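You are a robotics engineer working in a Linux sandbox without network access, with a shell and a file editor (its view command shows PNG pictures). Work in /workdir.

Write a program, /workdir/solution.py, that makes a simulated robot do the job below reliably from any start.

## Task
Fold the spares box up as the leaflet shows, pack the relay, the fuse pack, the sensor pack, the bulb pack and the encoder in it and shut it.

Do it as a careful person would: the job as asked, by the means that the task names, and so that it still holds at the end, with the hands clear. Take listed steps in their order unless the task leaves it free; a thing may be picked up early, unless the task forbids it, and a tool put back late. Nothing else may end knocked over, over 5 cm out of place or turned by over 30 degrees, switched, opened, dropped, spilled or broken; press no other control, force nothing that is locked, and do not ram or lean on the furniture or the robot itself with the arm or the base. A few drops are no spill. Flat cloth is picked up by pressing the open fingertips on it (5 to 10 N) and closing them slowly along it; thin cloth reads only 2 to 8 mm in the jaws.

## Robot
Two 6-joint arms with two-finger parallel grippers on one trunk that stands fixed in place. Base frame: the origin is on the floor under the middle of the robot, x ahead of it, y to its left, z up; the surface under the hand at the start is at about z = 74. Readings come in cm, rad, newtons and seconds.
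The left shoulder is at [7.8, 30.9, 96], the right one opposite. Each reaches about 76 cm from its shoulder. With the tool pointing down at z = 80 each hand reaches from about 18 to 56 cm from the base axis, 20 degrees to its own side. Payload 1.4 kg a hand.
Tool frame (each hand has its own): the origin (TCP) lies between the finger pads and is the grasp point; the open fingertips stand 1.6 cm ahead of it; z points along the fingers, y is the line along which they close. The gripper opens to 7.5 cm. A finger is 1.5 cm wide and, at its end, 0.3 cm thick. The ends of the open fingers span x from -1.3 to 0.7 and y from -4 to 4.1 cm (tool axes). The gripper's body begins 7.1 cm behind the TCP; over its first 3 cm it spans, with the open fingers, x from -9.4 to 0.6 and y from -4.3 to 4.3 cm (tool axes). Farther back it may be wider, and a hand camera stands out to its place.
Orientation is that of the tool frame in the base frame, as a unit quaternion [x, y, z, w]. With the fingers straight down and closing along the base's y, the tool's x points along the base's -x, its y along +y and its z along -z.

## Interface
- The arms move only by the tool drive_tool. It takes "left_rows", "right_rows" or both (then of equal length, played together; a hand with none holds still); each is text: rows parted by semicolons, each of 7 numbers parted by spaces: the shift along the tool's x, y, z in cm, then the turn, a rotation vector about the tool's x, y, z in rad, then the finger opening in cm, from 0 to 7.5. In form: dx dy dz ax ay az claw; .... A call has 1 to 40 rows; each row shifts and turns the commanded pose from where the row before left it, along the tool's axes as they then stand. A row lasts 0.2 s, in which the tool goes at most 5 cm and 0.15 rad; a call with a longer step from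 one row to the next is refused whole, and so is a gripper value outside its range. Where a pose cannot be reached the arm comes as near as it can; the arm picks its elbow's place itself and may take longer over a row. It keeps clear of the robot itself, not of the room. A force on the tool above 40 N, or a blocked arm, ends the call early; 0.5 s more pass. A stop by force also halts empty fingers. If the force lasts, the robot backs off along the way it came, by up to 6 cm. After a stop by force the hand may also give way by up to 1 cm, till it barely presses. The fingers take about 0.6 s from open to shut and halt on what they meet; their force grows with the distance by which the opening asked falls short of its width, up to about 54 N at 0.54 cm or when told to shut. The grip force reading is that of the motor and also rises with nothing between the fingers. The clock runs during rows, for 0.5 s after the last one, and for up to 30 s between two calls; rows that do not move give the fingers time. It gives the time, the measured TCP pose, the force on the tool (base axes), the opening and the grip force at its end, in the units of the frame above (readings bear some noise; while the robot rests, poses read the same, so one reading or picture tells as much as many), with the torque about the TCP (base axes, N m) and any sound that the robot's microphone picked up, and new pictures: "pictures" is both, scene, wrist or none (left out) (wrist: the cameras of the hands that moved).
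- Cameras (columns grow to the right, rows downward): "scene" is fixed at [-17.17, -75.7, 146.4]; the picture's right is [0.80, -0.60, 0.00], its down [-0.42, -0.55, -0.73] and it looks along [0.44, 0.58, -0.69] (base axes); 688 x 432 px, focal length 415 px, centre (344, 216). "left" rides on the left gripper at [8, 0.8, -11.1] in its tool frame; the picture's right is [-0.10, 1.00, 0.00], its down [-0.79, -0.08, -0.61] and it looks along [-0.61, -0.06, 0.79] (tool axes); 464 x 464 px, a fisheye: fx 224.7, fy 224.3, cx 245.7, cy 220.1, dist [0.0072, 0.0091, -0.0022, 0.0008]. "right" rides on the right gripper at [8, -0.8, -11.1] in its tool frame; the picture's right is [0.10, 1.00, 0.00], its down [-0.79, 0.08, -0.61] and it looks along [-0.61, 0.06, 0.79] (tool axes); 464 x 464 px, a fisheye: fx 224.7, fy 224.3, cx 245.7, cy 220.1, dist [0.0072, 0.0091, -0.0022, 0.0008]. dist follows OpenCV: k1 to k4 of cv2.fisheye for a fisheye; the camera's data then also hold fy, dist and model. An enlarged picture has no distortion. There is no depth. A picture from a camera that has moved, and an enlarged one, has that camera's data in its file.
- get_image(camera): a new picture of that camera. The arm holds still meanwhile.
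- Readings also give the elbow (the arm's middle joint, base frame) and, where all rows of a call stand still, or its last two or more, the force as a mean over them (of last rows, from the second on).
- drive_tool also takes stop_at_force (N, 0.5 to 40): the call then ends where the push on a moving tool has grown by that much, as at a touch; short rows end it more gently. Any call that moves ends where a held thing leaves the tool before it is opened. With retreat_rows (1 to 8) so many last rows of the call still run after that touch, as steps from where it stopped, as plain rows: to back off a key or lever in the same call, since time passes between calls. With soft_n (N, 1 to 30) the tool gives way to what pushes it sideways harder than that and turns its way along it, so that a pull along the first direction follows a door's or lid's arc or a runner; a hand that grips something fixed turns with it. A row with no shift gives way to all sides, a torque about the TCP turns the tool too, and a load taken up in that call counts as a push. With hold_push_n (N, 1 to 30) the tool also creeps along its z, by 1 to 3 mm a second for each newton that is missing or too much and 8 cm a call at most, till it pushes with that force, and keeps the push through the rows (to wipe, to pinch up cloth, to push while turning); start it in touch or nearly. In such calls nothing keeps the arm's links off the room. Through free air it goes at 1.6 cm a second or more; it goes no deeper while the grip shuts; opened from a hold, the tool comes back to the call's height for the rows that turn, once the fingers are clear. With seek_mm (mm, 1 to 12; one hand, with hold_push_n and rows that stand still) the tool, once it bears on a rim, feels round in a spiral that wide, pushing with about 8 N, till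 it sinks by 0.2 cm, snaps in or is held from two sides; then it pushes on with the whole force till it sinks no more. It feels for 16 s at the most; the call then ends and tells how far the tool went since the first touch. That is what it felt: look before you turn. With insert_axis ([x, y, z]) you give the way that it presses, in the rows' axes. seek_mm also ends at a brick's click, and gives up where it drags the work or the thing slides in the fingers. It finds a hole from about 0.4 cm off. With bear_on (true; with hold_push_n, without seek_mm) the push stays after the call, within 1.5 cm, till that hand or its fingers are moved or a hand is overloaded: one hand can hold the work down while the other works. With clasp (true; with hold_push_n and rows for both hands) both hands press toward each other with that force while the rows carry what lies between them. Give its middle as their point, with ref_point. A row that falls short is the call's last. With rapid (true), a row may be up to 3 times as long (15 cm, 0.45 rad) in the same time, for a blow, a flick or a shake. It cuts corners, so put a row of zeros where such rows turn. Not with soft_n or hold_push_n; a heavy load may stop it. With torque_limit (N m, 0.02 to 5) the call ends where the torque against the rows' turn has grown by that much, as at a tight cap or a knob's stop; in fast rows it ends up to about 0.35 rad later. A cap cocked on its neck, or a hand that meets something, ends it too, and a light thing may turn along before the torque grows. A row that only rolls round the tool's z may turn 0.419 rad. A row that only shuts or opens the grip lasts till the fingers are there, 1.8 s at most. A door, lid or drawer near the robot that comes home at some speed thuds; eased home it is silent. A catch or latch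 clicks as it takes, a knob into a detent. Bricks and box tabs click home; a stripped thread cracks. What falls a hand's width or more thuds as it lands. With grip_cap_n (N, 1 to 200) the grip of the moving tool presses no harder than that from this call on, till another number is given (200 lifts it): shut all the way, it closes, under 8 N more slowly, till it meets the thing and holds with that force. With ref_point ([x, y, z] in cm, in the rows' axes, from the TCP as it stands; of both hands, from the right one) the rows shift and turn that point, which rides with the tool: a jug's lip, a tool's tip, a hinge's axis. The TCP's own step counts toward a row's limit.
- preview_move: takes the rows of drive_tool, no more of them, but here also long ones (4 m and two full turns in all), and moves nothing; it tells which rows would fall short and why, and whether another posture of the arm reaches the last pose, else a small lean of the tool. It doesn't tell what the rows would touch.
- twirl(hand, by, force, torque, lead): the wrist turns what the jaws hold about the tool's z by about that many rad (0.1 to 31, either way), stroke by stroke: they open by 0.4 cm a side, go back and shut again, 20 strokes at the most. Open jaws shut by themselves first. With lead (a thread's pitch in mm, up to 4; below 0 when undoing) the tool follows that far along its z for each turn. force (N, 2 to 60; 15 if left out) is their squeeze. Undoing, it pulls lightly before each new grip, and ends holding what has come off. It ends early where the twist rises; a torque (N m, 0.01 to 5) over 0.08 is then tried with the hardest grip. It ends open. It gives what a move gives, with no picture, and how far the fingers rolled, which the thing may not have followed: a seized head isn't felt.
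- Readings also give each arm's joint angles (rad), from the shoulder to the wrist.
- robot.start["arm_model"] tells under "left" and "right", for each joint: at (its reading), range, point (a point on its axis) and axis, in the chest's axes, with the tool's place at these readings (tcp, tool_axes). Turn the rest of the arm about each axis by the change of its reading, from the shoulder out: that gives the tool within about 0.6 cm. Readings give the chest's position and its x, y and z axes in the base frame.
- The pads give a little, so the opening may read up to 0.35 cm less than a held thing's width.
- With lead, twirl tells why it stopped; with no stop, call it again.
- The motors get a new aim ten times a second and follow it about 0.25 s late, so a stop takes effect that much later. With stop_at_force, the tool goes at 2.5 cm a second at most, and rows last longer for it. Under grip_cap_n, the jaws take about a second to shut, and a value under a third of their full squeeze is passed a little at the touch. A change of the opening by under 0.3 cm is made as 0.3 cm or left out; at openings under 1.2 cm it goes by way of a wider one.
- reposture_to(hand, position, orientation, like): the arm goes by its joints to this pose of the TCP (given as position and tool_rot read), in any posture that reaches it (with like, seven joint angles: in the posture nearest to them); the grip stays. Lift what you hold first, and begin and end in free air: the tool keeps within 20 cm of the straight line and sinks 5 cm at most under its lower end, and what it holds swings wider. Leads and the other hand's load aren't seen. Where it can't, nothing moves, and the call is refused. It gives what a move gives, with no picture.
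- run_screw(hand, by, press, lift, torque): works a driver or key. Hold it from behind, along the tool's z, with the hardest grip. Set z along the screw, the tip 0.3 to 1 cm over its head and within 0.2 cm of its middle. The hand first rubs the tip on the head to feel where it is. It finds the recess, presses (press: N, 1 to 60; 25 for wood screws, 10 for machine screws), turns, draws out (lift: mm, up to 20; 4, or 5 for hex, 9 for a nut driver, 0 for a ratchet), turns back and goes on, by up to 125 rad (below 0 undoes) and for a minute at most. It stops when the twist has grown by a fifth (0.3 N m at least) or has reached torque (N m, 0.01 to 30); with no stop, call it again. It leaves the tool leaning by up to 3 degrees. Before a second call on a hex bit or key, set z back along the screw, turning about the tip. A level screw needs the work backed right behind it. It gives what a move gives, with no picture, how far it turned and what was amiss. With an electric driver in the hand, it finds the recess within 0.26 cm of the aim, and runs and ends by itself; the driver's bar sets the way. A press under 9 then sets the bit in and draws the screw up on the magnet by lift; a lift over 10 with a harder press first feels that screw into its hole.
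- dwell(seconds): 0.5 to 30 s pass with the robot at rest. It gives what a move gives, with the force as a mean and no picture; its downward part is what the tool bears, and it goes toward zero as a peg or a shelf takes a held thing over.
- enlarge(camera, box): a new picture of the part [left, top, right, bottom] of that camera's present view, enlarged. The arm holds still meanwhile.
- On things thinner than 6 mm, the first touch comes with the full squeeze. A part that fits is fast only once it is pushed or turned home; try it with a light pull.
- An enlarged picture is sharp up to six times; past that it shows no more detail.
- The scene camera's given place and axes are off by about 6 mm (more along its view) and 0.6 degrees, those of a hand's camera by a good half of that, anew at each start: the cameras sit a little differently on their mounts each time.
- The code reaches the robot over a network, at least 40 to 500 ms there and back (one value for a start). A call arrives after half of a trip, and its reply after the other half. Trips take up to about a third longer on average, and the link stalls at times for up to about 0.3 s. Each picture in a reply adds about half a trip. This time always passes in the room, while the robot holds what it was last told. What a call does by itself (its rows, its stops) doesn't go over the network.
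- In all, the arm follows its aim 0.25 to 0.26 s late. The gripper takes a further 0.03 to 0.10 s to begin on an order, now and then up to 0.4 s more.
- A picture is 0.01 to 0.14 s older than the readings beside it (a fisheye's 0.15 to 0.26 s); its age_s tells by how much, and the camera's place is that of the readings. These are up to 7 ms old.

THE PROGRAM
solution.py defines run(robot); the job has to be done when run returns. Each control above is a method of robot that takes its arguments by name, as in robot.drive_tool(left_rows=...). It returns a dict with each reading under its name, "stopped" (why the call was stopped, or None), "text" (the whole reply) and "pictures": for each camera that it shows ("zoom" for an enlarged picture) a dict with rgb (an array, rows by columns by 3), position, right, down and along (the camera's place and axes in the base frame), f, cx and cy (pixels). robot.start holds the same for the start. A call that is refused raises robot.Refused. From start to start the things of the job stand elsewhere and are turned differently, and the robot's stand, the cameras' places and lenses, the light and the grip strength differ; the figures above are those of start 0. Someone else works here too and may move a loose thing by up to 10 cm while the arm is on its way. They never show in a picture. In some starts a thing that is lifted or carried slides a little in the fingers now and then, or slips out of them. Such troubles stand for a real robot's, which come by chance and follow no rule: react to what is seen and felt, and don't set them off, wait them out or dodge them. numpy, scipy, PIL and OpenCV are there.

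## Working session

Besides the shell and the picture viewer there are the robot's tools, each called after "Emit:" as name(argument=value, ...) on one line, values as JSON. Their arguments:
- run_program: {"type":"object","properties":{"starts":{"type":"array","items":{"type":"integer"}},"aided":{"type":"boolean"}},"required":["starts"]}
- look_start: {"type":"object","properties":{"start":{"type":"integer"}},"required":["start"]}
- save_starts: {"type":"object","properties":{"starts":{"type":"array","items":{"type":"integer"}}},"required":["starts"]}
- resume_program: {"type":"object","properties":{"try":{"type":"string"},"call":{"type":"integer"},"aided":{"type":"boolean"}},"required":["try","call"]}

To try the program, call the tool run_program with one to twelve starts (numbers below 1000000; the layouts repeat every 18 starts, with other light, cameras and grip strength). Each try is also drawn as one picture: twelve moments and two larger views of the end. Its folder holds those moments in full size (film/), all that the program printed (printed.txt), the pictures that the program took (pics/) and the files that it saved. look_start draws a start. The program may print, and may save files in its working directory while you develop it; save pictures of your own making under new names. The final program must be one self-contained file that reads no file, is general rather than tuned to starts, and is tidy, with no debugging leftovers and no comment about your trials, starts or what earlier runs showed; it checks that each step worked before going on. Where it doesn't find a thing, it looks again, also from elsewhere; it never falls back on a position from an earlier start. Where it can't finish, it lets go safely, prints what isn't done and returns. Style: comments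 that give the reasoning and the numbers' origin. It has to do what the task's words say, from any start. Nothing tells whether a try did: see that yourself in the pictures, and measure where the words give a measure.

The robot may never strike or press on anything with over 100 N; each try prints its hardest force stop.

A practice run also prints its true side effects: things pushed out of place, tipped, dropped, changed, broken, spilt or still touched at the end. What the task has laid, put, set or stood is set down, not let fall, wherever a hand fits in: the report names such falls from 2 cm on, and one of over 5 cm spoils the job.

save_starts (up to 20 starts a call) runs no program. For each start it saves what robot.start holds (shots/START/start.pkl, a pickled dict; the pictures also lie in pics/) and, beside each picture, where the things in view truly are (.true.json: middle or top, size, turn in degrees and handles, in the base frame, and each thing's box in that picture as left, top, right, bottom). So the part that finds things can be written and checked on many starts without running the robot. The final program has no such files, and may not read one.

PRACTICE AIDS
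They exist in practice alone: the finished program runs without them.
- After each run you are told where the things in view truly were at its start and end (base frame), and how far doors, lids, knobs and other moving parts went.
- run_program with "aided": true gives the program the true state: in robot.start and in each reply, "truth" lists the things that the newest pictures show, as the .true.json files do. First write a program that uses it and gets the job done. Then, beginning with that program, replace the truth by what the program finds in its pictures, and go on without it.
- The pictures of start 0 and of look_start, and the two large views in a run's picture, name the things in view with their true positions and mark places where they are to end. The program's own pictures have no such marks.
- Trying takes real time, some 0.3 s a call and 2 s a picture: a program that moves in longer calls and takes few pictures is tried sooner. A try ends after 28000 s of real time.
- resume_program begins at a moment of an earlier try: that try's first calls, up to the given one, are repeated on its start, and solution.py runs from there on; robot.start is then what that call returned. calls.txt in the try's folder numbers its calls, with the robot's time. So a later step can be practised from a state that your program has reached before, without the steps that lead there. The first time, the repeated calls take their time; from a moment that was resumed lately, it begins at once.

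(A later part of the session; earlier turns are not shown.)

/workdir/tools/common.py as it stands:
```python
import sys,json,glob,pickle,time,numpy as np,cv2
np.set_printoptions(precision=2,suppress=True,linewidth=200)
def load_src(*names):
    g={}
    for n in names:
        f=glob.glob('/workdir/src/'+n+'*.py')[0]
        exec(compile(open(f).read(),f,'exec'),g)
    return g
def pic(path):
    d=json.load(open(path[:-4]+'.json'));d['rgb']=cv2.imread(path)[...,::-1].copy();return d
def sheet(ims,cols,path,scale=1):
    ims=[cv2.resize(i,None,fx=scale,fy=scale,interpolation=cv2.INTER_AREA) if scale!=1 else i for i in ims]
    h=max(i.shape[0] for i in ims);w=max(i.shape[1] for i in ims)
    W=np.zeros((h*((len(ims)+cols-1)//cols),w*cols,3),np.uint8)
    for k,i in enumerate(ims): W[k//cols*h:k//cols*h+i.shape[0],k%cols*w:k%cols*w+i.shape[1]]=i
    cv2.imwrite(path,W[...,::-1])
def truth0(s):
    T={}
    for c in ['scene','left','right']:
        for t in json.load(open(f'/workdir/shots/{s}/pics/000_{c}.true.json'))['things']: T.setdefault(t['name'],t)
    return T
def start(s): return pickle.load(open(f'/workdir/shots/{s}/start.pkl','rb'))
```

```bash
cd /workdir; cat src/c_box.py src/h_ways.py
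```

```text
# ---------------------------------------------------------------------------------------------------- the box
# The blank, measured on pictures of it, in the box's own frame: x toward its right side, y toward the lid, z up from
# the middle of the card. Each panel: parent, a point on its crease, the crease's axis, and its outline when flat.
CARD = 0.3


def _mirrored(half):
    return half + [(-x, y) for x, y in half[::-1]]


PANELS = {
    "base": (None, (0, 0), X, _mirrored([(9.65, -8.16), (9.65, 8.16)])),
    "front": ("base", (0, -8.16), -X, _mirrored([(9.8, -12.95), (9.8, -8.16)])),
    "top": ("front", (0, -12.95), -X, _mirrored([(9.4, -13.63), (9.4, -12.95)])),
    "inner": ("top", (0, -13.63), -X, _mirrored([(9.1, -18.3), (9.4, -13.63)])),
    "back": ("base", (0, 8.16), X, _mirrored([(9.65, 8.16), (9.65, 13.0)])),
    "lid": ("back", (0, 13.0), X, _mirrored([(9.25, 13.0), (9.25, 28.32)])),
    "flap": ("lid", (0, 28.32), X, _mirrored([(8.7, 28.32), (7.55, 32.3)])),
}
for _n, _s in (("right", 1), ("left", -1)):
    for _name, _parent, _point, _axis, _outline in (
            ("side", "base", (9.65, 0), -_s * Y, [(9.65, -7.82), (14.48, -7.82), (14.48, 7.82), (9.65, 7.82)]),
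            ("front ear", _n + " side", (0, -7.82), -X,
             [(10, -13.75), (13.3, -13.75), (14.27, -11.75), (14.27, -7.82), (10, -7.82)]),
            ("back ear", _n + " side", (0, 7.82), X, [(10, 7.82), (14.27, 7.82), (14.27, 11.4), (13.3, 13.35), (10, 13.35)]),
            ("wing", "lid", (9.17, 0), -_s * Y,
             [(9.17, 13.65), (10, 13.85), (11.2, 14.8), (12.4, 16.4), (13.2, 18), (13.2, 26.15), (9.17, 27.7)]),
            ("tab", "inner", (0, -18.3), -X, [(3.8, -18.6), (6.85, -18.6), (7.05, -18.3), (3.6, -18.3)])):
        PANELS[_n + " " + _name] = (_parent, (_s * _point[0], _point[1]), _axis, [(_s * x, y) for x, y in _outline][::_s])
NAMES = list(PANELS)
PARENT = [NAMES.index(p[0] or "base") for p in PANELS.values()]
PIVOT = np.array([(*p[1], 0) for p in PANELS.values()], float)
AXIS = np.array([p[2] for p in PANELS.values()])
OUTLINE = [np.array(p[3], np.float32) for p in PANELS.values()]
CARRIES = np.eye(len(NAMES), dtype=bool)            # [a, b]: panel b swings with the crease of panel a
for _k in range(len(NAMES) - 1, 0, -1):
    CARRIES[PARENT[_k]] |= CARRIES[_k]


def _inside(k, points):
    """How deep flat points lie inside the (convex) outline of panel k."""
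    a = OUTLINE[k]
    along = unit(np.roll(a, -1, 0) - a)
    inward = np.c_[-along[:, 1], along[:, 0]]
    return (points[..., :2] @ inward.T - (a * inward).sum(1)).min(-1)


def _samples():
    """Points 0.6 cm apart round each panel (panel, place, outward normal, is it a cut edge), and some on its face."""
    rim, face = [], []
    for k, corners in enumerate(OUTLINE):
        for a, b in zip(corners, np.roll(corners, -1, 0)):
            count, normal = max(1, int(norm(b - a) / .6)), unit([b[1] - a[1], a[0] - b[0]])
            for p in a + (np.arange(count)[:, None] + .5) / count * (b - a):
                joined = any(_inside(j, p + .05 * normal) > 0 for j in range(len(NAMES)) if k == PARENT[j] or j == PARENT[k])
                rim.append((k, *p, 0, *normal, 0, not joined))
        grid = np.stack(np.meshgrid(np.arange(-14.4, 15, 1.6), np.arange(-18, 33, 1.6)), -1).reshape(-1, 2)
        face += [(k, *p, 0) for p in np.vstack([grid[_inside(k, grid) > 0], corners])]
    rim, face = np.array(rim), np.array(face)
    return rim[:, 0].astype(int), rim[:, 1:4], rim[:, 4:7], rim[:, 7] > 0, face[:, 0].astype(int), face[:, 1:]


RIM_PANEL, RIM, RIM_NORMAL, RIM_CUT, FACE_PANEL, FACE = _samples()


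class Box:
    """Where the box's base lies, and the angle of each crease (0 flat, 90 as in the finished box)."""

    def __init__(self, base, angles=None):
        self.base, self.angles = base, np.zeros(len(NAMES)) if angles is None else np.array(angles, float)

    def __getitem__(self, name):
        return self.angles[NAMES.index(name)]

    def bent(self, angles):
        return Box(self.base, [angles.get(n, a) for n, a in zip(NAMES, self.angles)])

    def moved(self, dx, dy, deg):
        return Box(pose(p=(dx, dy, 0)) @ about(self.base[:3, 3], Z, deg) @ self.base, self.angles)

    def panels(self):
        """For each panel, the pose that takes its flat outline to where it is now."""
        T = about(PIVOT, AXIS, self.angles)
        T[0] = self.base
        for k in range(1, len(NAMES)):
            T[k] = T[PARENT[k]] @ T[k]
        return T

    def point(self, name, flat):
        return apply(self.panels()[NAMES.index(name)], flat)

    def cloud(self, without=()):
        keep = ~np.isin(FACE_PANEL, [NAMES.index(n) for n in without])
        return apply(self.panels()[FACE_PANEL[keep]], FACE[keep])

    def hit(self, eye, rays, margin=0.0):
        """[panel, ray]: the distance at which the ray from `eye` meets the panel; infinite if it misses."""
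        far = np.full((len(NAMES), len(rays)), np.inf)
        for k, T in enumerate(self.panels()):
            o, d = apply(inv(T), eye), rays @ T[:3, :3]
            t = -o[2] / np.where(abs(d[:, 2]) < 1e-6, 1e-6, d[:, 2])
            met = (t > 0) & (_inside(k, o + t[:, None] * d) > -margin)
            far[k, met] = t[met]
        return far


# ---------------------------------------------------------------------------------------------------- ways to work
FRONT = ["front", "top", "inner", "right tab", "left tab"]


class Way:
    """One way to do a step: the hand, and its key poses and openings in the box's frame. The hand has to keep off the
    box but for the panels in `ignores`, and bears with `force` on the points in `stands`, which need the table under
    them."""
    cost, force, stands, ignores = 0.0, 0.0, np.zeros((1, 3)), []


def combinations(kind, *fixed, **choices):
    return [kind(*fixed, **dict(zip(choices, values))) for values in itertools.product(*choices.values())]


def crease(name, station):
    """A frame on a crease: x out along the flat panel, y along the crease, z up."""
    k = NAMES.index(name)
    out = np.cross(Z, AXIS[k])
    return pose(np.column_stack([out, np.cross(Z, out), Z]), PIVOT[k] + abs(AXIS[k]) * station)


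class Astride(Way):
    """A hand astride a crease, closing across it. `sign` says which way round the hand is, and `lean` how far it
    leans along the crease. A positive tilt raises the outer finger."""

    def __init__(self, name, hand, station, sign, lean):
        self.name, self.hand, self.station, self.sign, self.lean = name, hand, station, sign, lean
        self.frame = crease(name, station)
        self.cost = abs(lean) / 30

    def finger(self, opening, side):
        """The tip of the outer (1) or inner (-1) finger, in the tool frame."""
        return TIP + np.asarray(side * self.sign * opening / 2)[..., None] * Y

    def at(self, tilt, opening, x, z, side=-1):
        """The pose with that finger's tip at (x, z) of the crease's frame."""
        R = turn(Y, -np.asarray(tilt, float)) @ turn(X, self.lean) @ frame(-Z, self.sign * Y)
        place = np.asarray(x)[..., None] * X + (np.asarray(z)[..., None] + .5 * abs(sin(self.lean))) * Z
        return self.frame @ placed(R, place, self.finger(np.asarray(opening, float), side))


class Fold(Astride):
    """One finger pins the card inside the crease, the other works the flap from outside, up to a tilt of `tilt`."""
    force = 28.0
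    GAP = .6                           # between the outer pad and the flap's edge, for the hand to come down

    def __init__(self, box, name, hand, station, sign, lean, tilt):
        super().__init__(name, hand, station, sign, lean)
        k = NAMES.index(name)
        x = np.arange(3, 6, .02)
        self.length = x[_inside(k, apply(self.frame, x[:, None] * X)) > 0].max()
        self.angle = box[name]
        self.inset = min(5.6, OPEN - self.GAP - self.length * max(cos(self.angle), 0))
        self.tilt, self.cost = tilt, self.cost + (42 - tilt) / 15
        self.openings = np.array([OPEN, OPEN, 3, OPEN])
        self.poses = self.at([-2, -2, tilt, tilt], self.openings, -self.inset, [self.length * sin(self.angle) + 2.5, .15, .15, .15])
        self.stands = apply(self.frame, [[-self.inset, 0, 0], [0, 0, 0]])
        self.ignores = [n for n, own in zip(NAMES, CARRIES[k]) if own]


class Hold(Astride):
    """A grip on both faces of a standing side wall, by which the box is drawn over the table."""

    def __init__(self, name, hand, station, sign, lean):
        super().__init__(name, hand, station, sign, lean)
        self.openings = np.array([5, 5, 0])
        self.poses = self.at(0, 0, np.array([.8, .8, 0]), [7, 2.2, 2.2])
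        self.ignores = [name]


def slanted(hands, hand, point, lean, side, roll):
    """A rotation, in the box's frame, for a hand over this point of the box: leaning out from the arm's foot and to
    one side, and rolled from the middle of its wrist's range."""
    base = hands.box.base
    out = unit((apply(base, point) - hands.arm[hand].foot) * [1, 1, 0])
    return base[:3, :3].T @ turn(out, side) @ turn(np.cross(out, Z), lean) @ frame(-Z, -out) @ turn(Z, roll)


SLANTS = dict(lean=[-15, 0, 15, 30, 42], side=[-20, 0, 20], roll=[-90, -45, 0, 45, 90])


class Press(Way):
    """Shut fingers that pin the flat card to the table while the other hand works."""

    def __init__(self, hands, near, force, hand, spot, lean, side, roll):
        self.hand, self.force, self.stands, self.openings = hand, force, np.array([spot]), np.zeros(2)
        self.ignores = FRONT if spot[2] > 1 else []
        self.poses = placed(slanted(hands, hand, self.stands[0], lean, side, roll), self.stands + [[0, 0, 7], [0, 0, .3]], TIP)
        # The nearer to the work, the less the box tends to turn about the fingers.
        self.cost = norm(self.stands[0] - near) / 8 + np.hypot(lean, side) / 40


class Poke(Way):
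    """Shut fingers push an ear round while the other hand holds the box. They lean back so that only their tips
    touch it, low down: a push at its top would tip the side wall in and jam the ear on the card under it, or later
    bend the wall out. `facing` is the angle from the push to the tool's x at first; the hand follows a share of the turn."""
    RADIUS, HEIGHT = 4.3, 1.7
    END = TIP - .3 * X                 # the middle of the shut fingers' end, which is 1.5 by 0.6 cm

    def __init__(self, name, hand, facing, share):
        self.name, self.hand, self.ignores = name, hand, [name]
        mirror = np.r_[np.sign(OUTLINE[NAMES.index(name)].mean(0)), 1]
        way = lambda deg: (cos(deg)[:, None] * Y - sin(deg)[:, None] * X) * mirror
        self.angles = e = np.arange(-27, 145, 3.0)
        self.ahead, off = way(e + 90), facing + (share - 1) * e
        # Over their last 3.2 cm the fingers widen by 1.3 cm on their backs and by 1.9 cm on the side of the tool's -x.
        lean = 5 + atan(np.hypot(1.3 * sin(off), 1.9 * np.minimum(cos(off), 0)), 3.2)
        R = turn(np.cross(self.ahead, Z), lean) @ frame(-Z, way(e + 90 + off))
        clear = CARD / 2 + np.hypot(.75 * cos(off), .3 * sin(off))
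        self.path = placed(R, [9.85, 7.82, self.HEIGHT] * mirror + self.RADIUS * way(e) - clear[:, None] * self.ahead, self.END)
        self.claws, self.points = 0 * e, np.tile(self.END, (len(e), 1))
        self.pushes = np.interp(e, [-8, 15, 60, 145], [0, 3, 4.5, 7.5])[:, None] * self.ahead
        keys = self.path[np.searchsorted(e, [-27, 0, 30, 63, 100, 144])]
        self.poses = np.concatenate([raised(keys[:1], 6), keys, raised(keys[3:4], 6)])
        self.openings, self.cost = np.zeros(len(self.poses)), lean.mean() / 25


class Lift(Astride):
    """A fingertip presses on the far edge of a flat wall's strip and takes it up by friction, so that the crease keeps
    enough of a bend for a finger to get under it."""
    REACH = {"front": (10.14, 54), "back": (20.3, 80)}      # from the crease to that edge, and the angle to go to
    TILT = -8                          # keeps the inner finger 1 cm over the card

    def __init__(self, name, hand, station, sign, lean):
        super().__init__(name, hand, station, sign, lean)
        reach, top = self.REACH[name]
        a = np.r_[0, 0, 0, np.linspace(0, top, 10)]
        r = reach + np.r_[1.2, .5, 0, np.zeros(10)]
        self.path = self.at(self.TILT, OPEN, r * cos(a), r * sin(a) - .2, 1)
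        out, up = rotate(self.frame, np.c_[cos(a), 0 * a, sin(a)]), rotate(self.frame, np.c_[-sin(a), 0 * a, cos(a)])
        self.pushes = np.r_[-1, -2, -2, 0, np.full(9, 20 / reach)][:, None] * up - np.r_[0, 2, np.full(11, 5.5)][:, None] * out
        away = self.at(self.TILT, OPEN, reach * cos(top / 2) + 3, [reach * sin(top) + 1], 1)
        self.poses = np.concatenate([raised(self.path[:1], 7), self.path[[0, 8, -1]], away])
        self.openings, self.stands = np.full(5, OPEN), apply(self.frame, [[reach + 1, 0, 0], [0, 0, 0]])
        self.ignores = [n for n, own in zip(NAMES, CARRIES[NAMES.index(name)]) if own]


class Over(Astride):
    """A fingertip gets behind a lifted strip, pushes it up till its wall stands, and bends the rest of it over the box:
    the lid, or the inner wall, which the other finger then meets from outside the front wall."""

    def __init__(self, box, name, hand, station, sign, lean, tilt):
        super().__init__(name, hand, station, sign, lean)
        front = name == "front"
        wall, top, lever, last = (4.79, .68, 3.2, 180) if front else (4.84, 0, 13.1, 90)
        radius, edge = wall + top + lever, Lift.REACH[name][0] * np.array([cos(box[name]), sin(box[name])])
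        # The tip begins 2 cm below the strip's edge, which rides on the finger's back till the tip takes over.
        rise = np.arange(np.degrees(np.arcsin(np.clip((edge[1] - 2) / radius, .05, .95))), 90, 3)
        self.angles = bend = np.r_[0 * rise, np.linspace(0, last, 61)]
        up = np.r_[rise, np.full(61, 90)]
        x = wall * cos(up) + top * cos(up + bend / 2) + lever * cos(up + bend) + .3 * sin(up + bend)
        z = wall * sin(up) + top * sin(up + bend / 2) + lever * sin(up + bend) - .3 * cos(up + bend) * (bend < 120)
        tilts = np.interp(bend, [0, 60, 90, 160] if front else [0, 30, 60, 90], [tilt, -42, -30, 0] if front else [tilt, tilt, -20, -10])
        # The outer fingertip comes to the front wall from outside, at least 1 cm below its top.
        claws = np.maximum((.15 - x) / cos(tilts), (z - 3.8) / sin(np.maximum(-tilts, 1)))
        self.claws = front * np.clip(claws, 0, np.interp(up, [60, 90], [0, OPEN]))
        self.path, self.points = self.at(tilts, self.claws, x, np.maximum(z, 1.6 * (bend > 0))), self.finger(self.claws, -1)
        self.ahead = rotate(self.frame, np.c_[-sin(up + bend), 0 * x, cos(up + bend)])
        if front:
            inward, down = np.interp(bend, [0, 15, 45, 90, 135, 180], [[2, 8, 7, 4, 3, 5], [0, 1, 5, 9, 6, 2]][0]), np.interp(bend, [0, 15, 45, 90, 135, 180], [0, 1, 5, 9, 6, 2])
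            self.pushes = rotate(self.frame, -np.c_[inward, 0 * x, down])
        else:
            self.pushes = 1.8 * self.ahead
        self.bent = len(rise)
        entry = self.at(tilt, 0, max(edge[0], x[0]) + 2, np.array([edge[1] + 3, z[0]]))
        keys = np.r_[0, self.bent // 2, self.bent + np.array([0, 15, 30, 45, 60])]
        self.poses, self.openings = np.concatenate([entry, self.path[keys]]), np.r_[0, 0, self.claws[keys]]
        self.ignores = [n for n in NAMES if front and n in FRONT or not front]
        self.cost += (50 + tilt) / 20
```

```bash
cd /workdir; cat src/i_plan.py; cat dev2/hooks.py dev2/x2.py tools/t3.py
```

```text
SETTING = 10                           # s; a crease keeps 55 % of a bend at once, and 64 % if it is held this long


class Job:
    def __init__(self, robot):
        self.hands = Hands(robot)

    @property
    def box(self):
        return self.hands.box

    # ------------------------------------------------------------------------------------------------ planning
    def costs(self, ways, bases):
        """[way, place of the box]: low for a plain way with the joints far from their stops and near where they are;
        infinite if it is out of reach or would bear on air."""
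        table = np.full((len(ways), len(bases)), np.inf)
        for row, way in zip(table, ways):
            arm = self.hands.arm[way.hand]
            fit = np.flatnonzero(lookup(self.hands.room.inland, apply(bases[:, None], way.stands)).min(1) > 1)
            fit = fit[arm.room(arm.solve(bases[fit] @ way.poses[1])) > 4]
            q = arm.solve(bases[fit, None] @ way.poses)
            room = arm.room(q).min(1)
            row[fit] = np.where(room > 4, way.cost + 8 / np.maximum(room, 4) + .2 * norm(q[:, 0] - self.hands.joints(way.hand)), np.inf)
        return table

    def gap(self, way, base, partner=None):
        """The least room that a way leaves. The robot keeps its aims off itself, and a push puts them some cm aside."""
        def postures(w):
            q = self.hands.arm[w.hand].solve(base @ w.poses)
            return np.vstack([q, q + self.hands.arm[w.hand].give(q, -w.force * Z, TIP)]), np.tile(w.openings, 2)

        arm, (q, openings), count = self.hands.arm[way.hand], postures(way), len(way.poses)
        cloud = Box(base, self.box.angles).cloud(way.ignores)
        centres, radii = arm.balls(q, openings)
        gap = min((to_platform(centres) - radii).min() - 1, (np.minimum(q - arm.low, arm.high - q).min() - .02) * 20,
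                  self.hands.clearance(way.hand, q[:count], way.openings, cloud[cloud[:, 2] > TABLE + .6], tips=False).min())
        if partner and gap > 0:
            others, sizes = self.hands.arm[partner.hand].balls(*postures(partner))
            gap = min(gap, (norm(centres[..., None, None, :] - others) - sizes - radii[:, None, None]).min() - 1)
        return gap

    def choose(self, ways, holders, bases, effort=0):
        """The best way, with a way for the other hand to hold the box if `holders` are given, and the box's place."""
        cost, second = self.costs(ways, bases) + effort, self.costs(holders, bases)
        other = np.array([[w.hand != h for w in holders] for h in HANDS], bool).reshape(2, -1)
        for row, way in zip(cost, ways if holders else []):
            row += second[other[HANDS.index(way.hand)]].min(0, initial=np.inf)
        budget = 1500
        while budget > 0 and np.isfinite(cost).any():
            w, b = np.unravel_index(cost.argmin(), cost.shape)
            cost[w, b], budget = np.inf, budget - 1
            cost[w] += .05                 # so that one hopeless way, or place, doesn't use up all the tries
            cost[:, b] += .02
            if self.gap(ways[w], bases[b]) < .3:
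                continue
            if not holders:
                return ways[w], None, bases[b]
            mates = np.where(other[HANDS.index(ways[w].hand)], second[:, b], np.inf)
            for k in np.argsort(mates)[:min(np.isfinite(mates).sum(), 150):3]:
                budget -= 1
                if self.gap(holders[k], bases[b], ways[w]) > .5:
                    return ways[w], holders[k], bases[b]
        return None

    def places(self):
        """Where the box can be drawn to by a standing wall: the places, the effort and the grip for each."""
        room, box = self.hands.room, self.box
        walls = [n for n in ("right side", "left side") if box[n] > 50]
        grips = combinations(Hold, name=walls, hand=HANDS, station=[-4, 0, 4], sign=[1, -1], lean=[-25, 0, 25])
        grips = [g for g, c in zip(grips, self.costs(grips, box.base[None])) if np.isfinite(c) and self.gap(g, box.base) > .3]
        if not grips:
            return None
        steps = np.array(list(itertools.product(range(-16, 17, 2), range(-16, 17, 2), range(-48, 49, 8))), float)
        moved = lambda d: pose(turn(Z, heading(box.base) + d[:, 2]), box.base[:3, 3] + d * [1, 1, 0])
        rim = apply(inv(box.base) @ box.panels()[RIM_PANEL[::3]], RIM[::3])
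        # The box keeps 1 cm from everything on its way, and its weight stays well on the table.
        least = min(1, room.gap(apply(box.base, rim)).min())
        for point in (np.zeros(3), box.cloud().mean(0) @ box.base[:3, :3] + inv(box.base)[:3, 3]):
            steps = steps[lookup(room.inland, apply(moved(steps), point)) > 4]
        for part in (1, .75, .5, .25):
            steps = steps[room.gap(apply(moved(part * steps)[:, None], rim)).min(1) >= least - (part < 1) * .5]
        cost = np.maximum(self.costs(grips, moved(steps)), self.costs(grips, moved(steps / 2))) + self.costs(grips, box.base[None])
        effort = norm(steps * [1, 1, .3]) / 10 + .2 * cost.min(0)
        return moved(steps), effort, [grips[k] for k in cost.argmin(0)]

    def plan(self, ways, holders=lambda: [], worst=3.0):
        """A way for the step, after drawing the box to a better place if it can't be done well where it is."""
        for _ in range(3):
            found = self.choose(ways(), holders(), self.box.base[None])
            cost = self.costs(found[:1], self.box.base[None])[0, 0] if found else np.inf
            places = self.places() if cost > worst else None
            better = places and self.choose(ways(), holders(), *places[:2])
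            if not better or self.costs(better[:1], better[2][None])[0, 0] > cost - 1:
                break
            self.draw(places[2][norm(places[0] - better[2]).sum(1).argmin()], better[2])
        else:
            found = self.choose(ways(), holders(), self.box.base[None])
        return found and found[:2]

    # ------------------------------------------------------------------------------------------------ looking
    def look(self, h, ranges={}, slack=1.0):
        """Corrects the box's place, and the angles of the named creases within their ranges, from the hand's picture."""
        view = self.hands.picture(h)
        spread = np.array([20 if n in ranges else .01 if self.box[n] == 0 else 2 for n in NAMES])
        box, points, bad = refine(view, search(view, self.box, slack, ranges), .1, spread)
        good = points is not None and len(points[0]) > 25 + bad
        if good:
            self.hands.box = box
        return good

    def approach(self, way, claw):
        """Takes the hand to the first pose of its way, and looks from there."""
        hands, h = self.hands, way.hand
        goal = hands.arm[h].solve(self.box.base @ way.poses[0])
        hands.park(OTHER[h])
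        far = norm(goal - hands.joints(h)) > .35
        hands.travel(h, goal, claw, grip_cap_n=200)
        if far:
            self.look(h)

    def bear(self, h, T, point, force):
        """Sets the hand down on the card before it pushes: the aim for a push lies well to one side of the spot."""
        # The force is reckoned from the motors, so friction and a fast ramp can take it to the robot's limit of 40 N.
        for share in (1, .8, .65):
            if not self.hands.follow(h, [T] * 4, push=(-np.array([2, 2, .6 * force, force])[:, None] * share * Z, point), step=1.2):
                return force * share
        raise Failed("the %s hand can't bear on the card" % h)

    def draw(self, way, goal):
        """Draws the box to `goal` by one of its walls, held 0.4 cm high so that the hand can't press it on the table."""
        hands, h = self.hands, way.hand
        print("draw", way.name, h, way.station, way.sign, way.lean, goal[:2, 3], "%.0f" % heading(goal))  # dbg
        self.approach(way, 5)
        base = self.box.base
        hands.settle(h, base @ way.poses[1])
        hands.follow(h, base @ blend(way.poses[1], way.poses[2], [.3, .6, 1, 1]), [3.5, 2, 0, 0], still=2)
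        if .1 < hands.opening(h) < .6:
            hands.follow(h, raised(blend(base, goal, np.linspace(0, 1, 7)) @ way.poses[2], .4), step=1.5)
            hands.settle(h, goal @ way.poses[2])
            base = hands.pose(h) @ inv(way.poses[2])
        hands.box = flat_on_table(Box(base, self.box.angles))
        hands.follow(h, self.box.base @ way.poses[[2, 1, 0]], [1.5, 5, 5], step=2.5)
        self.look(h, slack=3)

    def both(self, ways, near, spots, force=22):
        """Plans a step for two hands, brings them to their places, and pins the box at one of the spots."""
        hands = self.hands
        found = self.plan(ways, lambda: combinations(Press, hands, near, force, hand=HANDS, spot=spots, **SLANTS))
        if not found:
            raise Failed("no way to get both hands to the " + ways()[0].name)
        way, holder = found
        print(type(way).__name__, way.name, way.hand, "cost %.1f" % way.cost, "holder", holder.stands[0], "%.1f" % holder.cost)  # dbg
        for w in (holder, way):
            hands.travel(w.hand, hands.arm[w.hand].solve(self.box.base @ w.poses[0]), w.openings[0], grip_cap_n=200)
        hands.settle(holder.hand, self.box.base @ raised(holder.poses[1], 1), within=.4)
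        self.bear(holder.hand, self.box.base @ raised(holder.poses[1], -.5), TIP, holder.force)
        self.look(way.hand)
        return way, holder

    def let_go(self, holder):
        self.hands.follow(holder.hand, self.box.base @ holder.poses[::-1], step=3)

    def shove(self, way, first, last, stride, most, **options):
        """Pushes along the way's path against a crease. The arm yields by about 1 cm for every 2 N, so it goes by
        strides, and after each the push is corrected by what the fingertip lags. Returns how far the tip has got."""
        hands, h, base = self.hands, way.hand, self.box.base
        tips = apply(base @ way.path, way.points)
        goal, reached, extra = first, first, 0.0
        for _ in range(3 * (last - first) // stride + 4):
            part = np.r_[goal + 3:min(reached + stride, last):3, max(goal, min(reached + stride, last))]
            goal = part[-1]
            push = rotate(base, way.pushes[part] + extra * way.ahead[part])
            if hands.follow(h, base @ way.path[part], way.claws[part], (push, way.points[part]), step=1.5, **options):
                return None
            tip = apply(hands.pose(h), way.points[goal])
            lag = (tips[goal] - tip) @ rotate(base, way.ahead[goal])
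            reached, extra = max(reached, norm(tips[:goal + 1] - tip).argmin()), np.clip(extra + 1.2 * lag, -5, most)
            print("    goal %.0f at %.0f lag %.1f off" % (way.angles[goal], way.angles[reached], lag), (tip - tips[goal]) @ base[:3, :3], "extra %.1f op %.1f g%.0f" % (extra, hands.opening(h), hands.now[h + "_gripper_force"]), end="")  # dbg
            hands.robot.say()  # dbg
            if goal == last and lag < .3:
                break
        return reached

    # ------------------------------------------------------------------------------------------------ folding
    def pin(self, way, tilt, opening, claw=None, force=26, on=-1, **options):
        """Tilts and closes the hand while its inner finger pins the card where it is."""
        tilt, opening = np.broadcast_arrays(np.atleast_1d(tilt), opening)
        # With both tips down the push is shared; it passes to the inner one as the outer one rises.
        point = way.finger(opening, np.interp(tilt, [-2, 3], [-.6, -1]) + on + 1)
        return self.hands.follow(way.hand, self.box.base @ way.at(tilt, opening, -way.inset, -.4), opening if claw is None else claw,
                                 (-force * Z, point), step=1.2, **options)

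    def fold_once(self, way, last):
        hands, h, L, d, angle = self.hands, way.hand, way.length, way.inset, way.angle
        self.approach(way, OPEN)
        hands.settle(h, self.box.base @ way.at(-2, OPEN, -d, 1), within=.15)
        level = -2 if angle < 10 else 0
        self.bear(h, self.box.base @ way.at(level, OPEN, -d, -.4), way.finger(OPEN, -.6), 26)
        if angle < SLIDES:
            touch = d + L * cos(angle)
            self.pin(way, level, touch + .1, still=1)
            self.pin(way, level, touch, touch - 1, still=3, grip_cap_n=CAP)
            d = np.clip(hands.opening(h) + .1 - L * cos(angle), d - .6, d + .6)
            a = np.arange(angle + 4, 100, 4)
            x, z, up = L * cos(a) + d, L * sin(a) - .15, L * sin(angle) - .15
            opening = np.sqrt(x * x + z * z - up * up)
            tilt = atan(z, x) - atan(up, opening)
            keep = (tilt < way.tilt) & (a < 75)
            tilt, opening = tilt[keep], opening[keep]
            stopped = self.pin(way, tilt, opening, opening - .9, force=24)
            hands.wait(3 * (not stopped))
        else:
            reach = min(L - 1.3, (d * sin(way.tilt) - .1) / sin(140 - way.tilt))
            a = np.linspace(80, last, 10)
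            r = np.interp(a, [80, 130], [1, reach])
            x, z = r * cos(a) + .3 * sin(a) + d, r * sin(a) - .3 * cos(a) - .15
            level = np.arange(OPEN, d + .9, -.5)
            tilt, opening = np.minimum(np.r_[0 * level, atan(z, x)], way.tilt), np.r_[level, np.maximum(np.hypot(x, z), 1.3)]
            stopped = self.pin(way, tilt, opening, on=np.interp(np.r_[0 * level, a], [135, 165], [-1, -.55]), grip_cap_n=15, still=1)
            hands.wait(SETTING * (not stopped))
        # Open with a light hold on the card, and draw back along the fingers.
        M = inv(self.box.base @ way.frame) @ hands.pose(h)
        tilt = atan(M[0, 2], -M[2, 2])
        if stopped:
            hands.play(h, hands.aim[h], OPEN, still=2)
        else:
            self.pin(way, tilt, np.linspace(hands.opening(h), OPEN, 4)[1:], force=10)
        out = self.box.base @ way.at(tilt, OPEN, -way.inset, .15) @ pose(p=-3 * Z)
        hover = self.box.base @ way.at([tilt / 2, -2], OPEN, -way.inset, [7, 7.5])
        hands.follow(h, [out, *hover], OPEN)
        self.look(h, {way.name: (0, 114)}, 3 if stopped else 1.5)

    def fold(self, name, enough, last):
        stations = [19, 21, 23, 25] if "wing" in name else [-5, -2.5, 0, 2.5, 5]
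        for _ in range(6):
            if self.box[name] >= enough:
                break
            found = self.plan(lambda: combinations(Fold, self.box, name, hand=HANDS, station=stations, sign=[1, -1],
                                                   lean=[-30, -15, 0, 15, 30], tilt=[42, 35, 28]))
            if not found:
                return
            way = found[0]
            print("Fold", name, way.hand, way.station, way.sign, way.lean, way.tilt, 'inset %.2f' % way.inset)  # dbg
            self.fold_once(way, last)

    def poke(self, name):
        hands = self.hands
        corner = 8 * np.r_[np.sign(OUTLINE[NAMES.index(name)].mean(0)), 0]
        way, holder = self.both(lambda: combinations(Poke, name, hand=HANDS, facing=range(-150, 181, 30), share=[1, .66, .33, 0]),
                                corner / 3, [(x, y, .15) for x in (-4, 0, 4) for y in (-4, 0, 4)])
        h, base = way.hand, self.box.base
        hands.settle(h, base @ way.path[0])
        if self.shove(way, 0, len(way.path) - 1, 12, 8, pictures="wrist"):
            hands.wait(SETTING)
        back = np.flatnonzero(way.angles >= 63)[::-3]
        hands.follow(h, base @ way.path[back], push=(rotate(base, way.pushes[back]) * np.linspace(.6, 0, len(back))[:, None], way.END), step=2)
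        hands.follow(h, base @ way.poses[-1])
        self.look(h, {name: (0, 111), NAMES[PARENT[NAMES.index(name)]]: (66, 93)})
        self.let_go(holder)

    # ------------------------------------------------------------------------------------------------ front and lid
    def holding(self, name):
        """Where the other hand holds the box down for the front or the back: the best spot, all spots, and the force."""
        if name == "front":
            return Y, [(x, y, .15) for x in (-3, 0, 3) for y in (1, 3)], 24
        return 4.9 * Z - 7.8 * Y, [(x, -7.82, 4.95) for x in (-6, -3, 0, 3, 6)], 12

    def lift(self, name):
        hands = self.hands
        way, holder = self.both(lambda: combinations(Lift, name, hand=HANDS, station=[-2, 0, 2], sign=[1, -1], lean=[-30, -15, 0, 15, 30]),
                                *self.holding(name))
        h, base = way.hand, self.box.base
        hands.settle(h, base @ raised(way.path[0], .8), within=.2)
        hands.follow(h, base @ way.path[:4], push=(rotate(base, way.pushes[:4]), way.finger(OPEN, 1)), step=1, pictures="wrist")  # dbg
        self.tell(way, "edge")  # dbg
        if not hands.follow(h, base @ way.path[4:], push=(rotate(base, way.pushes[4:]), way.finger(OPEN, 1)), step=1, pictures="wrist"):
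            self.tell(way, "lifted")  # dbg
            hands.wait(4)
        hands.follow(h, base @ way.poses[[3, 4]], step=2)
        self.look(h, {name: (0, 60)})
        self.let_go(holder)

    def push_up(self, name):
        hands = self.hands
        way, holder = self.both(lambda: combinations(Over, self.box, name, hand=HANDS, station=[-2, 0, 2], sign=[1, -1],
                                                     lean=[-30, -15, 0, 15, 30], tilt=[-50, -42, -34]), *self.holding(name))
        h, base, rise = way.hand, self.box.base, slice(0, way.bent + 1, 3)
        hands.settle(h, base @ way.poses[1], within=.3)
        hands.follow(h, base @ way.path[rise], way.claws[rise], (2 * rotate(base, way.ahead[rise]), TIP), step=1.5, pictures="both")
        self.tell(way, "up")  # dbg
        return way, holder

    def roll(self):
        hands = self.hands
        way, holder = self.push_up("front")
        h, base = way.hand, self.box.base
        reached = self.shove(way, way.bent, len(way.path) - 1, 7, 12, pictures="both")
        if reached and way.angles[reached] > 150:
            hands.follow(h, base @ way.path[-1], 0, (3 * base[:3, 1], TIP), still=3, pictures="both")
            self.tell(way, "pinched")  # dbg
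            for tilt in (6, -6, 0):
                hands.follow(h, base @ way.at(tilt, 0, -.34, 1.2), 0, (3 * base[:3, 1] - 8 * Z, TIP), still=1, pictures="both")
                self.tell(way, "rocked")  # dbg
        hands.follow(h, hands.pose(h), 5, still=3)
        hands.follow(h, raised(hands.pose(h), 8), pictures="both")
        self.tell(way, "free")  # dbg
        hands.box = self.box.bent({n: 90 for n in ("front", "top", "inner", "right side", "left side", "right front ear", "left front ear")})
        self.let_go(holder)
        self.look(h)

    def shut(self):
        hands = self.hands
        way, holder = self.push_up("back")
        h, base = way.hand, self.box.base
        reached = self.shove(way, way.bent, way.bent + 32, 16, 4, pictures="both")
        self.let_go(holder)
        reached = self.shove(way, way.bent + 32, len(way.path) - 1, 5, 8, pictures="both")
        hands.follow(h, base @ way.path[-1], 0, (-12 * Z, TIP), still=3, pictures="both")
        self.tell(way, "pressed")  # dbg
        hands.wait(SETTING)
        hands.follow(h, raised(base @ way.path[-1], 8), pictures="both")
        self.tell(way, "free")  # dbg


SLIDES, CAP = 27, 12

# ======================================================================== development hooks
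import re, pickle, glob, os, time, traceback
np.set_printoptions(precision=2, suppress=True, linewidth=220)
import builtins
_LOG=open('log.txt','w',buffering=1)
def print(*a,**k): builtins.print(*a,**k,file=_LOG)
SHORT={'front wall':'front','wall top':'top','inner wall':'inner','back wall':'back','lid flap':'flap','left lid wing':'left wing','right lid wing':'right wing'}
ABBR=lambda n:n.replace('right ','R').replace('left ','L').replace('front ear','fe').replace('back ear','be')
class Spy:
    """counts the calls, keeps the truth"""
    def __init__(s, robot):
        s._r=robot; s.start=robot.start; s.Refused=robot.Refused; s.n=0; s.truth={}; s.fresh={}; s.t=0; s.note(robot.start)
    def note(s, r):
        s.t=r.get('time_s',s.t)
        if r.get('truth'):
            s.fresh={t['name']:t for t in r['truth']}; s.truth.update(s.fresh)
        for l in r.get('text','').split('\n'):
            if l and not re.match(r'(left_|right_|(left|right) joints allow|stops so far|time_s|chest|picture|truth|stopped)',l): print('   [%d] %s'%(s.n,l[:170]))
        if r.get('stopped'): print('   [%d] STOP %s'%(s.n,r['stopped'][:170]))
    def __getattr__(s, k):
        f=getattr(s._r,k)
        def g(**kw):
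            r=f(**kw); s.n+=1; s.note(r); return r
        return g
    def angles(s, fresh=True):
        return {SHORT.get(n[11:],n[11:]):t['now'] for n,t in (s.fresh if fresh else s.truth).items() if n.startswith('spares box ') and 'now' in t}
    def base(s):
        t=s.truth.get('spares box'); return t and (*t['centre'],t['yaw'],t['tilt'])
    def say(s, tag=''):
        print('  T[%d %.0fs] %s'%(s.n,s.t,tag), s.base(), ' '.join('%s=%.0f'%(ABBR(n),a) for n,a in s.angles().items() if abs(a)>.7))
def save(job, tag):
    H=job if isinstance(job,Hands) else job.hands
    spy=H.robot; H.robot=None
    def plain(o):
        if isinstance(o,(Hands,Arm,Room,Box)) or type(o).__name__ in('Job','Item'): return ('#obj',type(o).__name__,plain(o.__dict__))
        if isinstance(o,View): return None
        if isinstance(o,dict): return {k:plain(v) for k,v in o.items() if k not in('pictures','truth')}
        if isinstance(o,list): return [plain(v) for v in o]
        return o
    pickle.dump((spy.n,spy.t,tag,H.now['left_joint angles'],H.now['right_joint angles'],spy.truth,plain(job)),open('ck_%d_%s.pkl'%(spy.n,tag.replace(' ','_')),'wb'))
    H.robot=spy; print('CK',spy.n,tag,'%.0fs'%spy.t)
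def build(o):
    if isinstance(o,tuple) and len(o)==3 and isinstance(o[0],str) and o[0]=='#obj':
        x=object.__new__(globals()[o[1]]); x.__dict__.update(build(o[2])); return x
    if isinstance(o,dict): return {k:build(v) for k,v in o.items()}
    if isinstance(o,list): return [build(v) for v in o]
    return o
def restore(spy):
    st=spy.start; best=None
    for f in sorted(glob.glob('/workdir/runs/*/ck_*.pkl'),reverse=True)[:600]:
        c=pickle.load(open(f,'rb'))
        d=abs(c[1]-st['time_s'])*.01+norm(np.array(c[3])-st['left_joint angles'])+norm(np.array(c[4])-st['right_joint angles'])
        if best is None or d<best[0]: best=(d,f,c)
    d,f,c=best; print('restored',f,'%.3f'%d)
    job=build(c[6]); H=job if isinstance(job,Hands) else job.hands
    H.__dict__.setdefault('adrift',set())
    H.robot=spy; H.now.update(st); spy.n=c[0]; spy.truth={**c[5],**spy.truth}
    return job,c[2]
def room_picture(r,box,name):
    im=np.zeros(GRID.shape,np.uint8);im[r.inland>0]=(160,90,60);im[r.things]=(0,200,0);im[r.to_tall==0]=(255,255,255)
    c=np.clip(np.round((box.cloud()[:,:2]-CORNER)/CELL).astype(int),0,[219,319]);im[c[:,0],c[:,1]]=(0,200,255)
    cv2.imwrite(name,im[::-1,::-1])
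def _tell(s,way,tag):
    H=s.hands;h=way.hand;spy=H.robot;op=H.opening(h)
    M=inv(s.box.base@way.frame)@H.pose(h)
    print('     %s: in'%tag,apply(M,way.finger(op,-1)),'out',apply(M,way.finger(op,1)),'tilt %.1f op %.2f g%.0f'%(atan(M[0,2],-M[2,2]),op,H.now[h+'_gripper_force']),'F',np.round(H.now[h+'_force']).astype(int),end='')
    if spy.lastpic==spy.n: spy.say()
    else: print()
Job.tell=_tell
_note=Spy.note
def note(s,r):
    _note(s,r)
    if r.get('pictures'): s.lastpic=s.n
Spy.note=note
_look=Job.look
def look(s,h,ranges={},slack=1.0,**kw):
    before=s.box;spy=s.hands.robot;t0=time.process_time()
    ok=_look(s,h,ranges,slack,**kw);H=s.hands;b=s.box;t=spy.angles(False)
    pickle.dump(dict(pic=dict(H.now['pictures'][h]),T=H.arm[h].camera(H.joints(h)),base=before.base,angles=before.angles,ranges=ranges,slack=slack,truth=t,fresh=spy.angles(),tbase=spy.base(),after=(b.base,b.angles)),open('look_%03d.pkl'%spy.n,'wb'))
    D=inv(before.base)@b.base
    print('  look[%d %.0fs]'%(spy.n,spy.t),h[0],'ok' if ok else 'BAD','d',D[:3,3],'%.1f'%heading(D),'at',b.base[:2,3].round(1),'%.0f'%heading(b.base),'true',spy.base(),' '.join('%s=%.0f/%s'%(ABBR(n),b[n],'%.0f'%t[n]+('' if n in spy.angles() else '?') if n in t else '?') for n in NAMES if abs(b[n])>1 or abs(t.get(n,0))>1),'cpu%.1f'%(time.process_time()-t0))
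    if getattr(spy,'cheat',False): H.box=b.bent({n:a for n,a in spy.angles().items() if n in ranges})
    return ok
Job.look=look
def begin(robot):
    spy=Spy(robot)
    if robot.start['time_s']>0:
        job,tag=restore(spy)
        if isinstance(job,Hands):
            H=job;job=object.__new__(Job);job.hands=H
        return job,tag
    job=Job(spy);survey(job.hands);save(job,'survey');return job,'survey'

def run(robot):
    job,tag=begin(robot);job.hands.robot.cheat=True
    try:
        job.hands.park('left')
        for name in ('right side','left side'):
            job.fold(name,82)
        save(job,'sides')
        for name in ('left front ear','right front ear'):
            for k in range(2):
                if job.box[name]<78: job.swing_ear(name,SETTING)
        save(job,'ears')
        job.fold("inner",70)
        save(job,'inner')
    except Exception: print(traceback.format_exc()[-900:])
from common import *
import os;os.chdir('/tmp')
exec(open('/workdir/solution.py').read());print=builtins.print
for s in (6,17,14,4):
    c=pickle.load(open(f'/workdir/runs/017_start{s}/ck_34_survey.pkl','rb'));H=build(c[6]);job=object.__new__(Job);job.hands=H
    def draw(way,goal): print('  draw',way.name,way.hand,way.station,way.sign,way.lean,goal[:2,3]-H.box.base[:2,3],wrapped(heading(goal)-heading(H.box.base)));H.box=Box(goal,H.box.angles)
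    def once(way): H.box=H.box.bent({way.name:78})
    def hold(way,holder,c): raise StopIteration
    job.draw=draw;job.fold_once=once;job.hold_down=hold
    for name in ('right side','left side','right side'):
        t0=time.time();print(s,name,job.fold(name,70),'%.1f'%(time.time()-t0))
    for name in ('right back ear','left back ear','left front ear','right front ear'):
        t0=time.time()
        try: job.swing_ear(name)
        except StopIteration: H.box=H.box.bent({name:78})
        except Failed as e: print(e)
        print('%.1f'%(time.time()-t0))
    t0=time.time();print(s,'inner',job.fold('inner',70),'%.1f'%(time.time()-t0))
```

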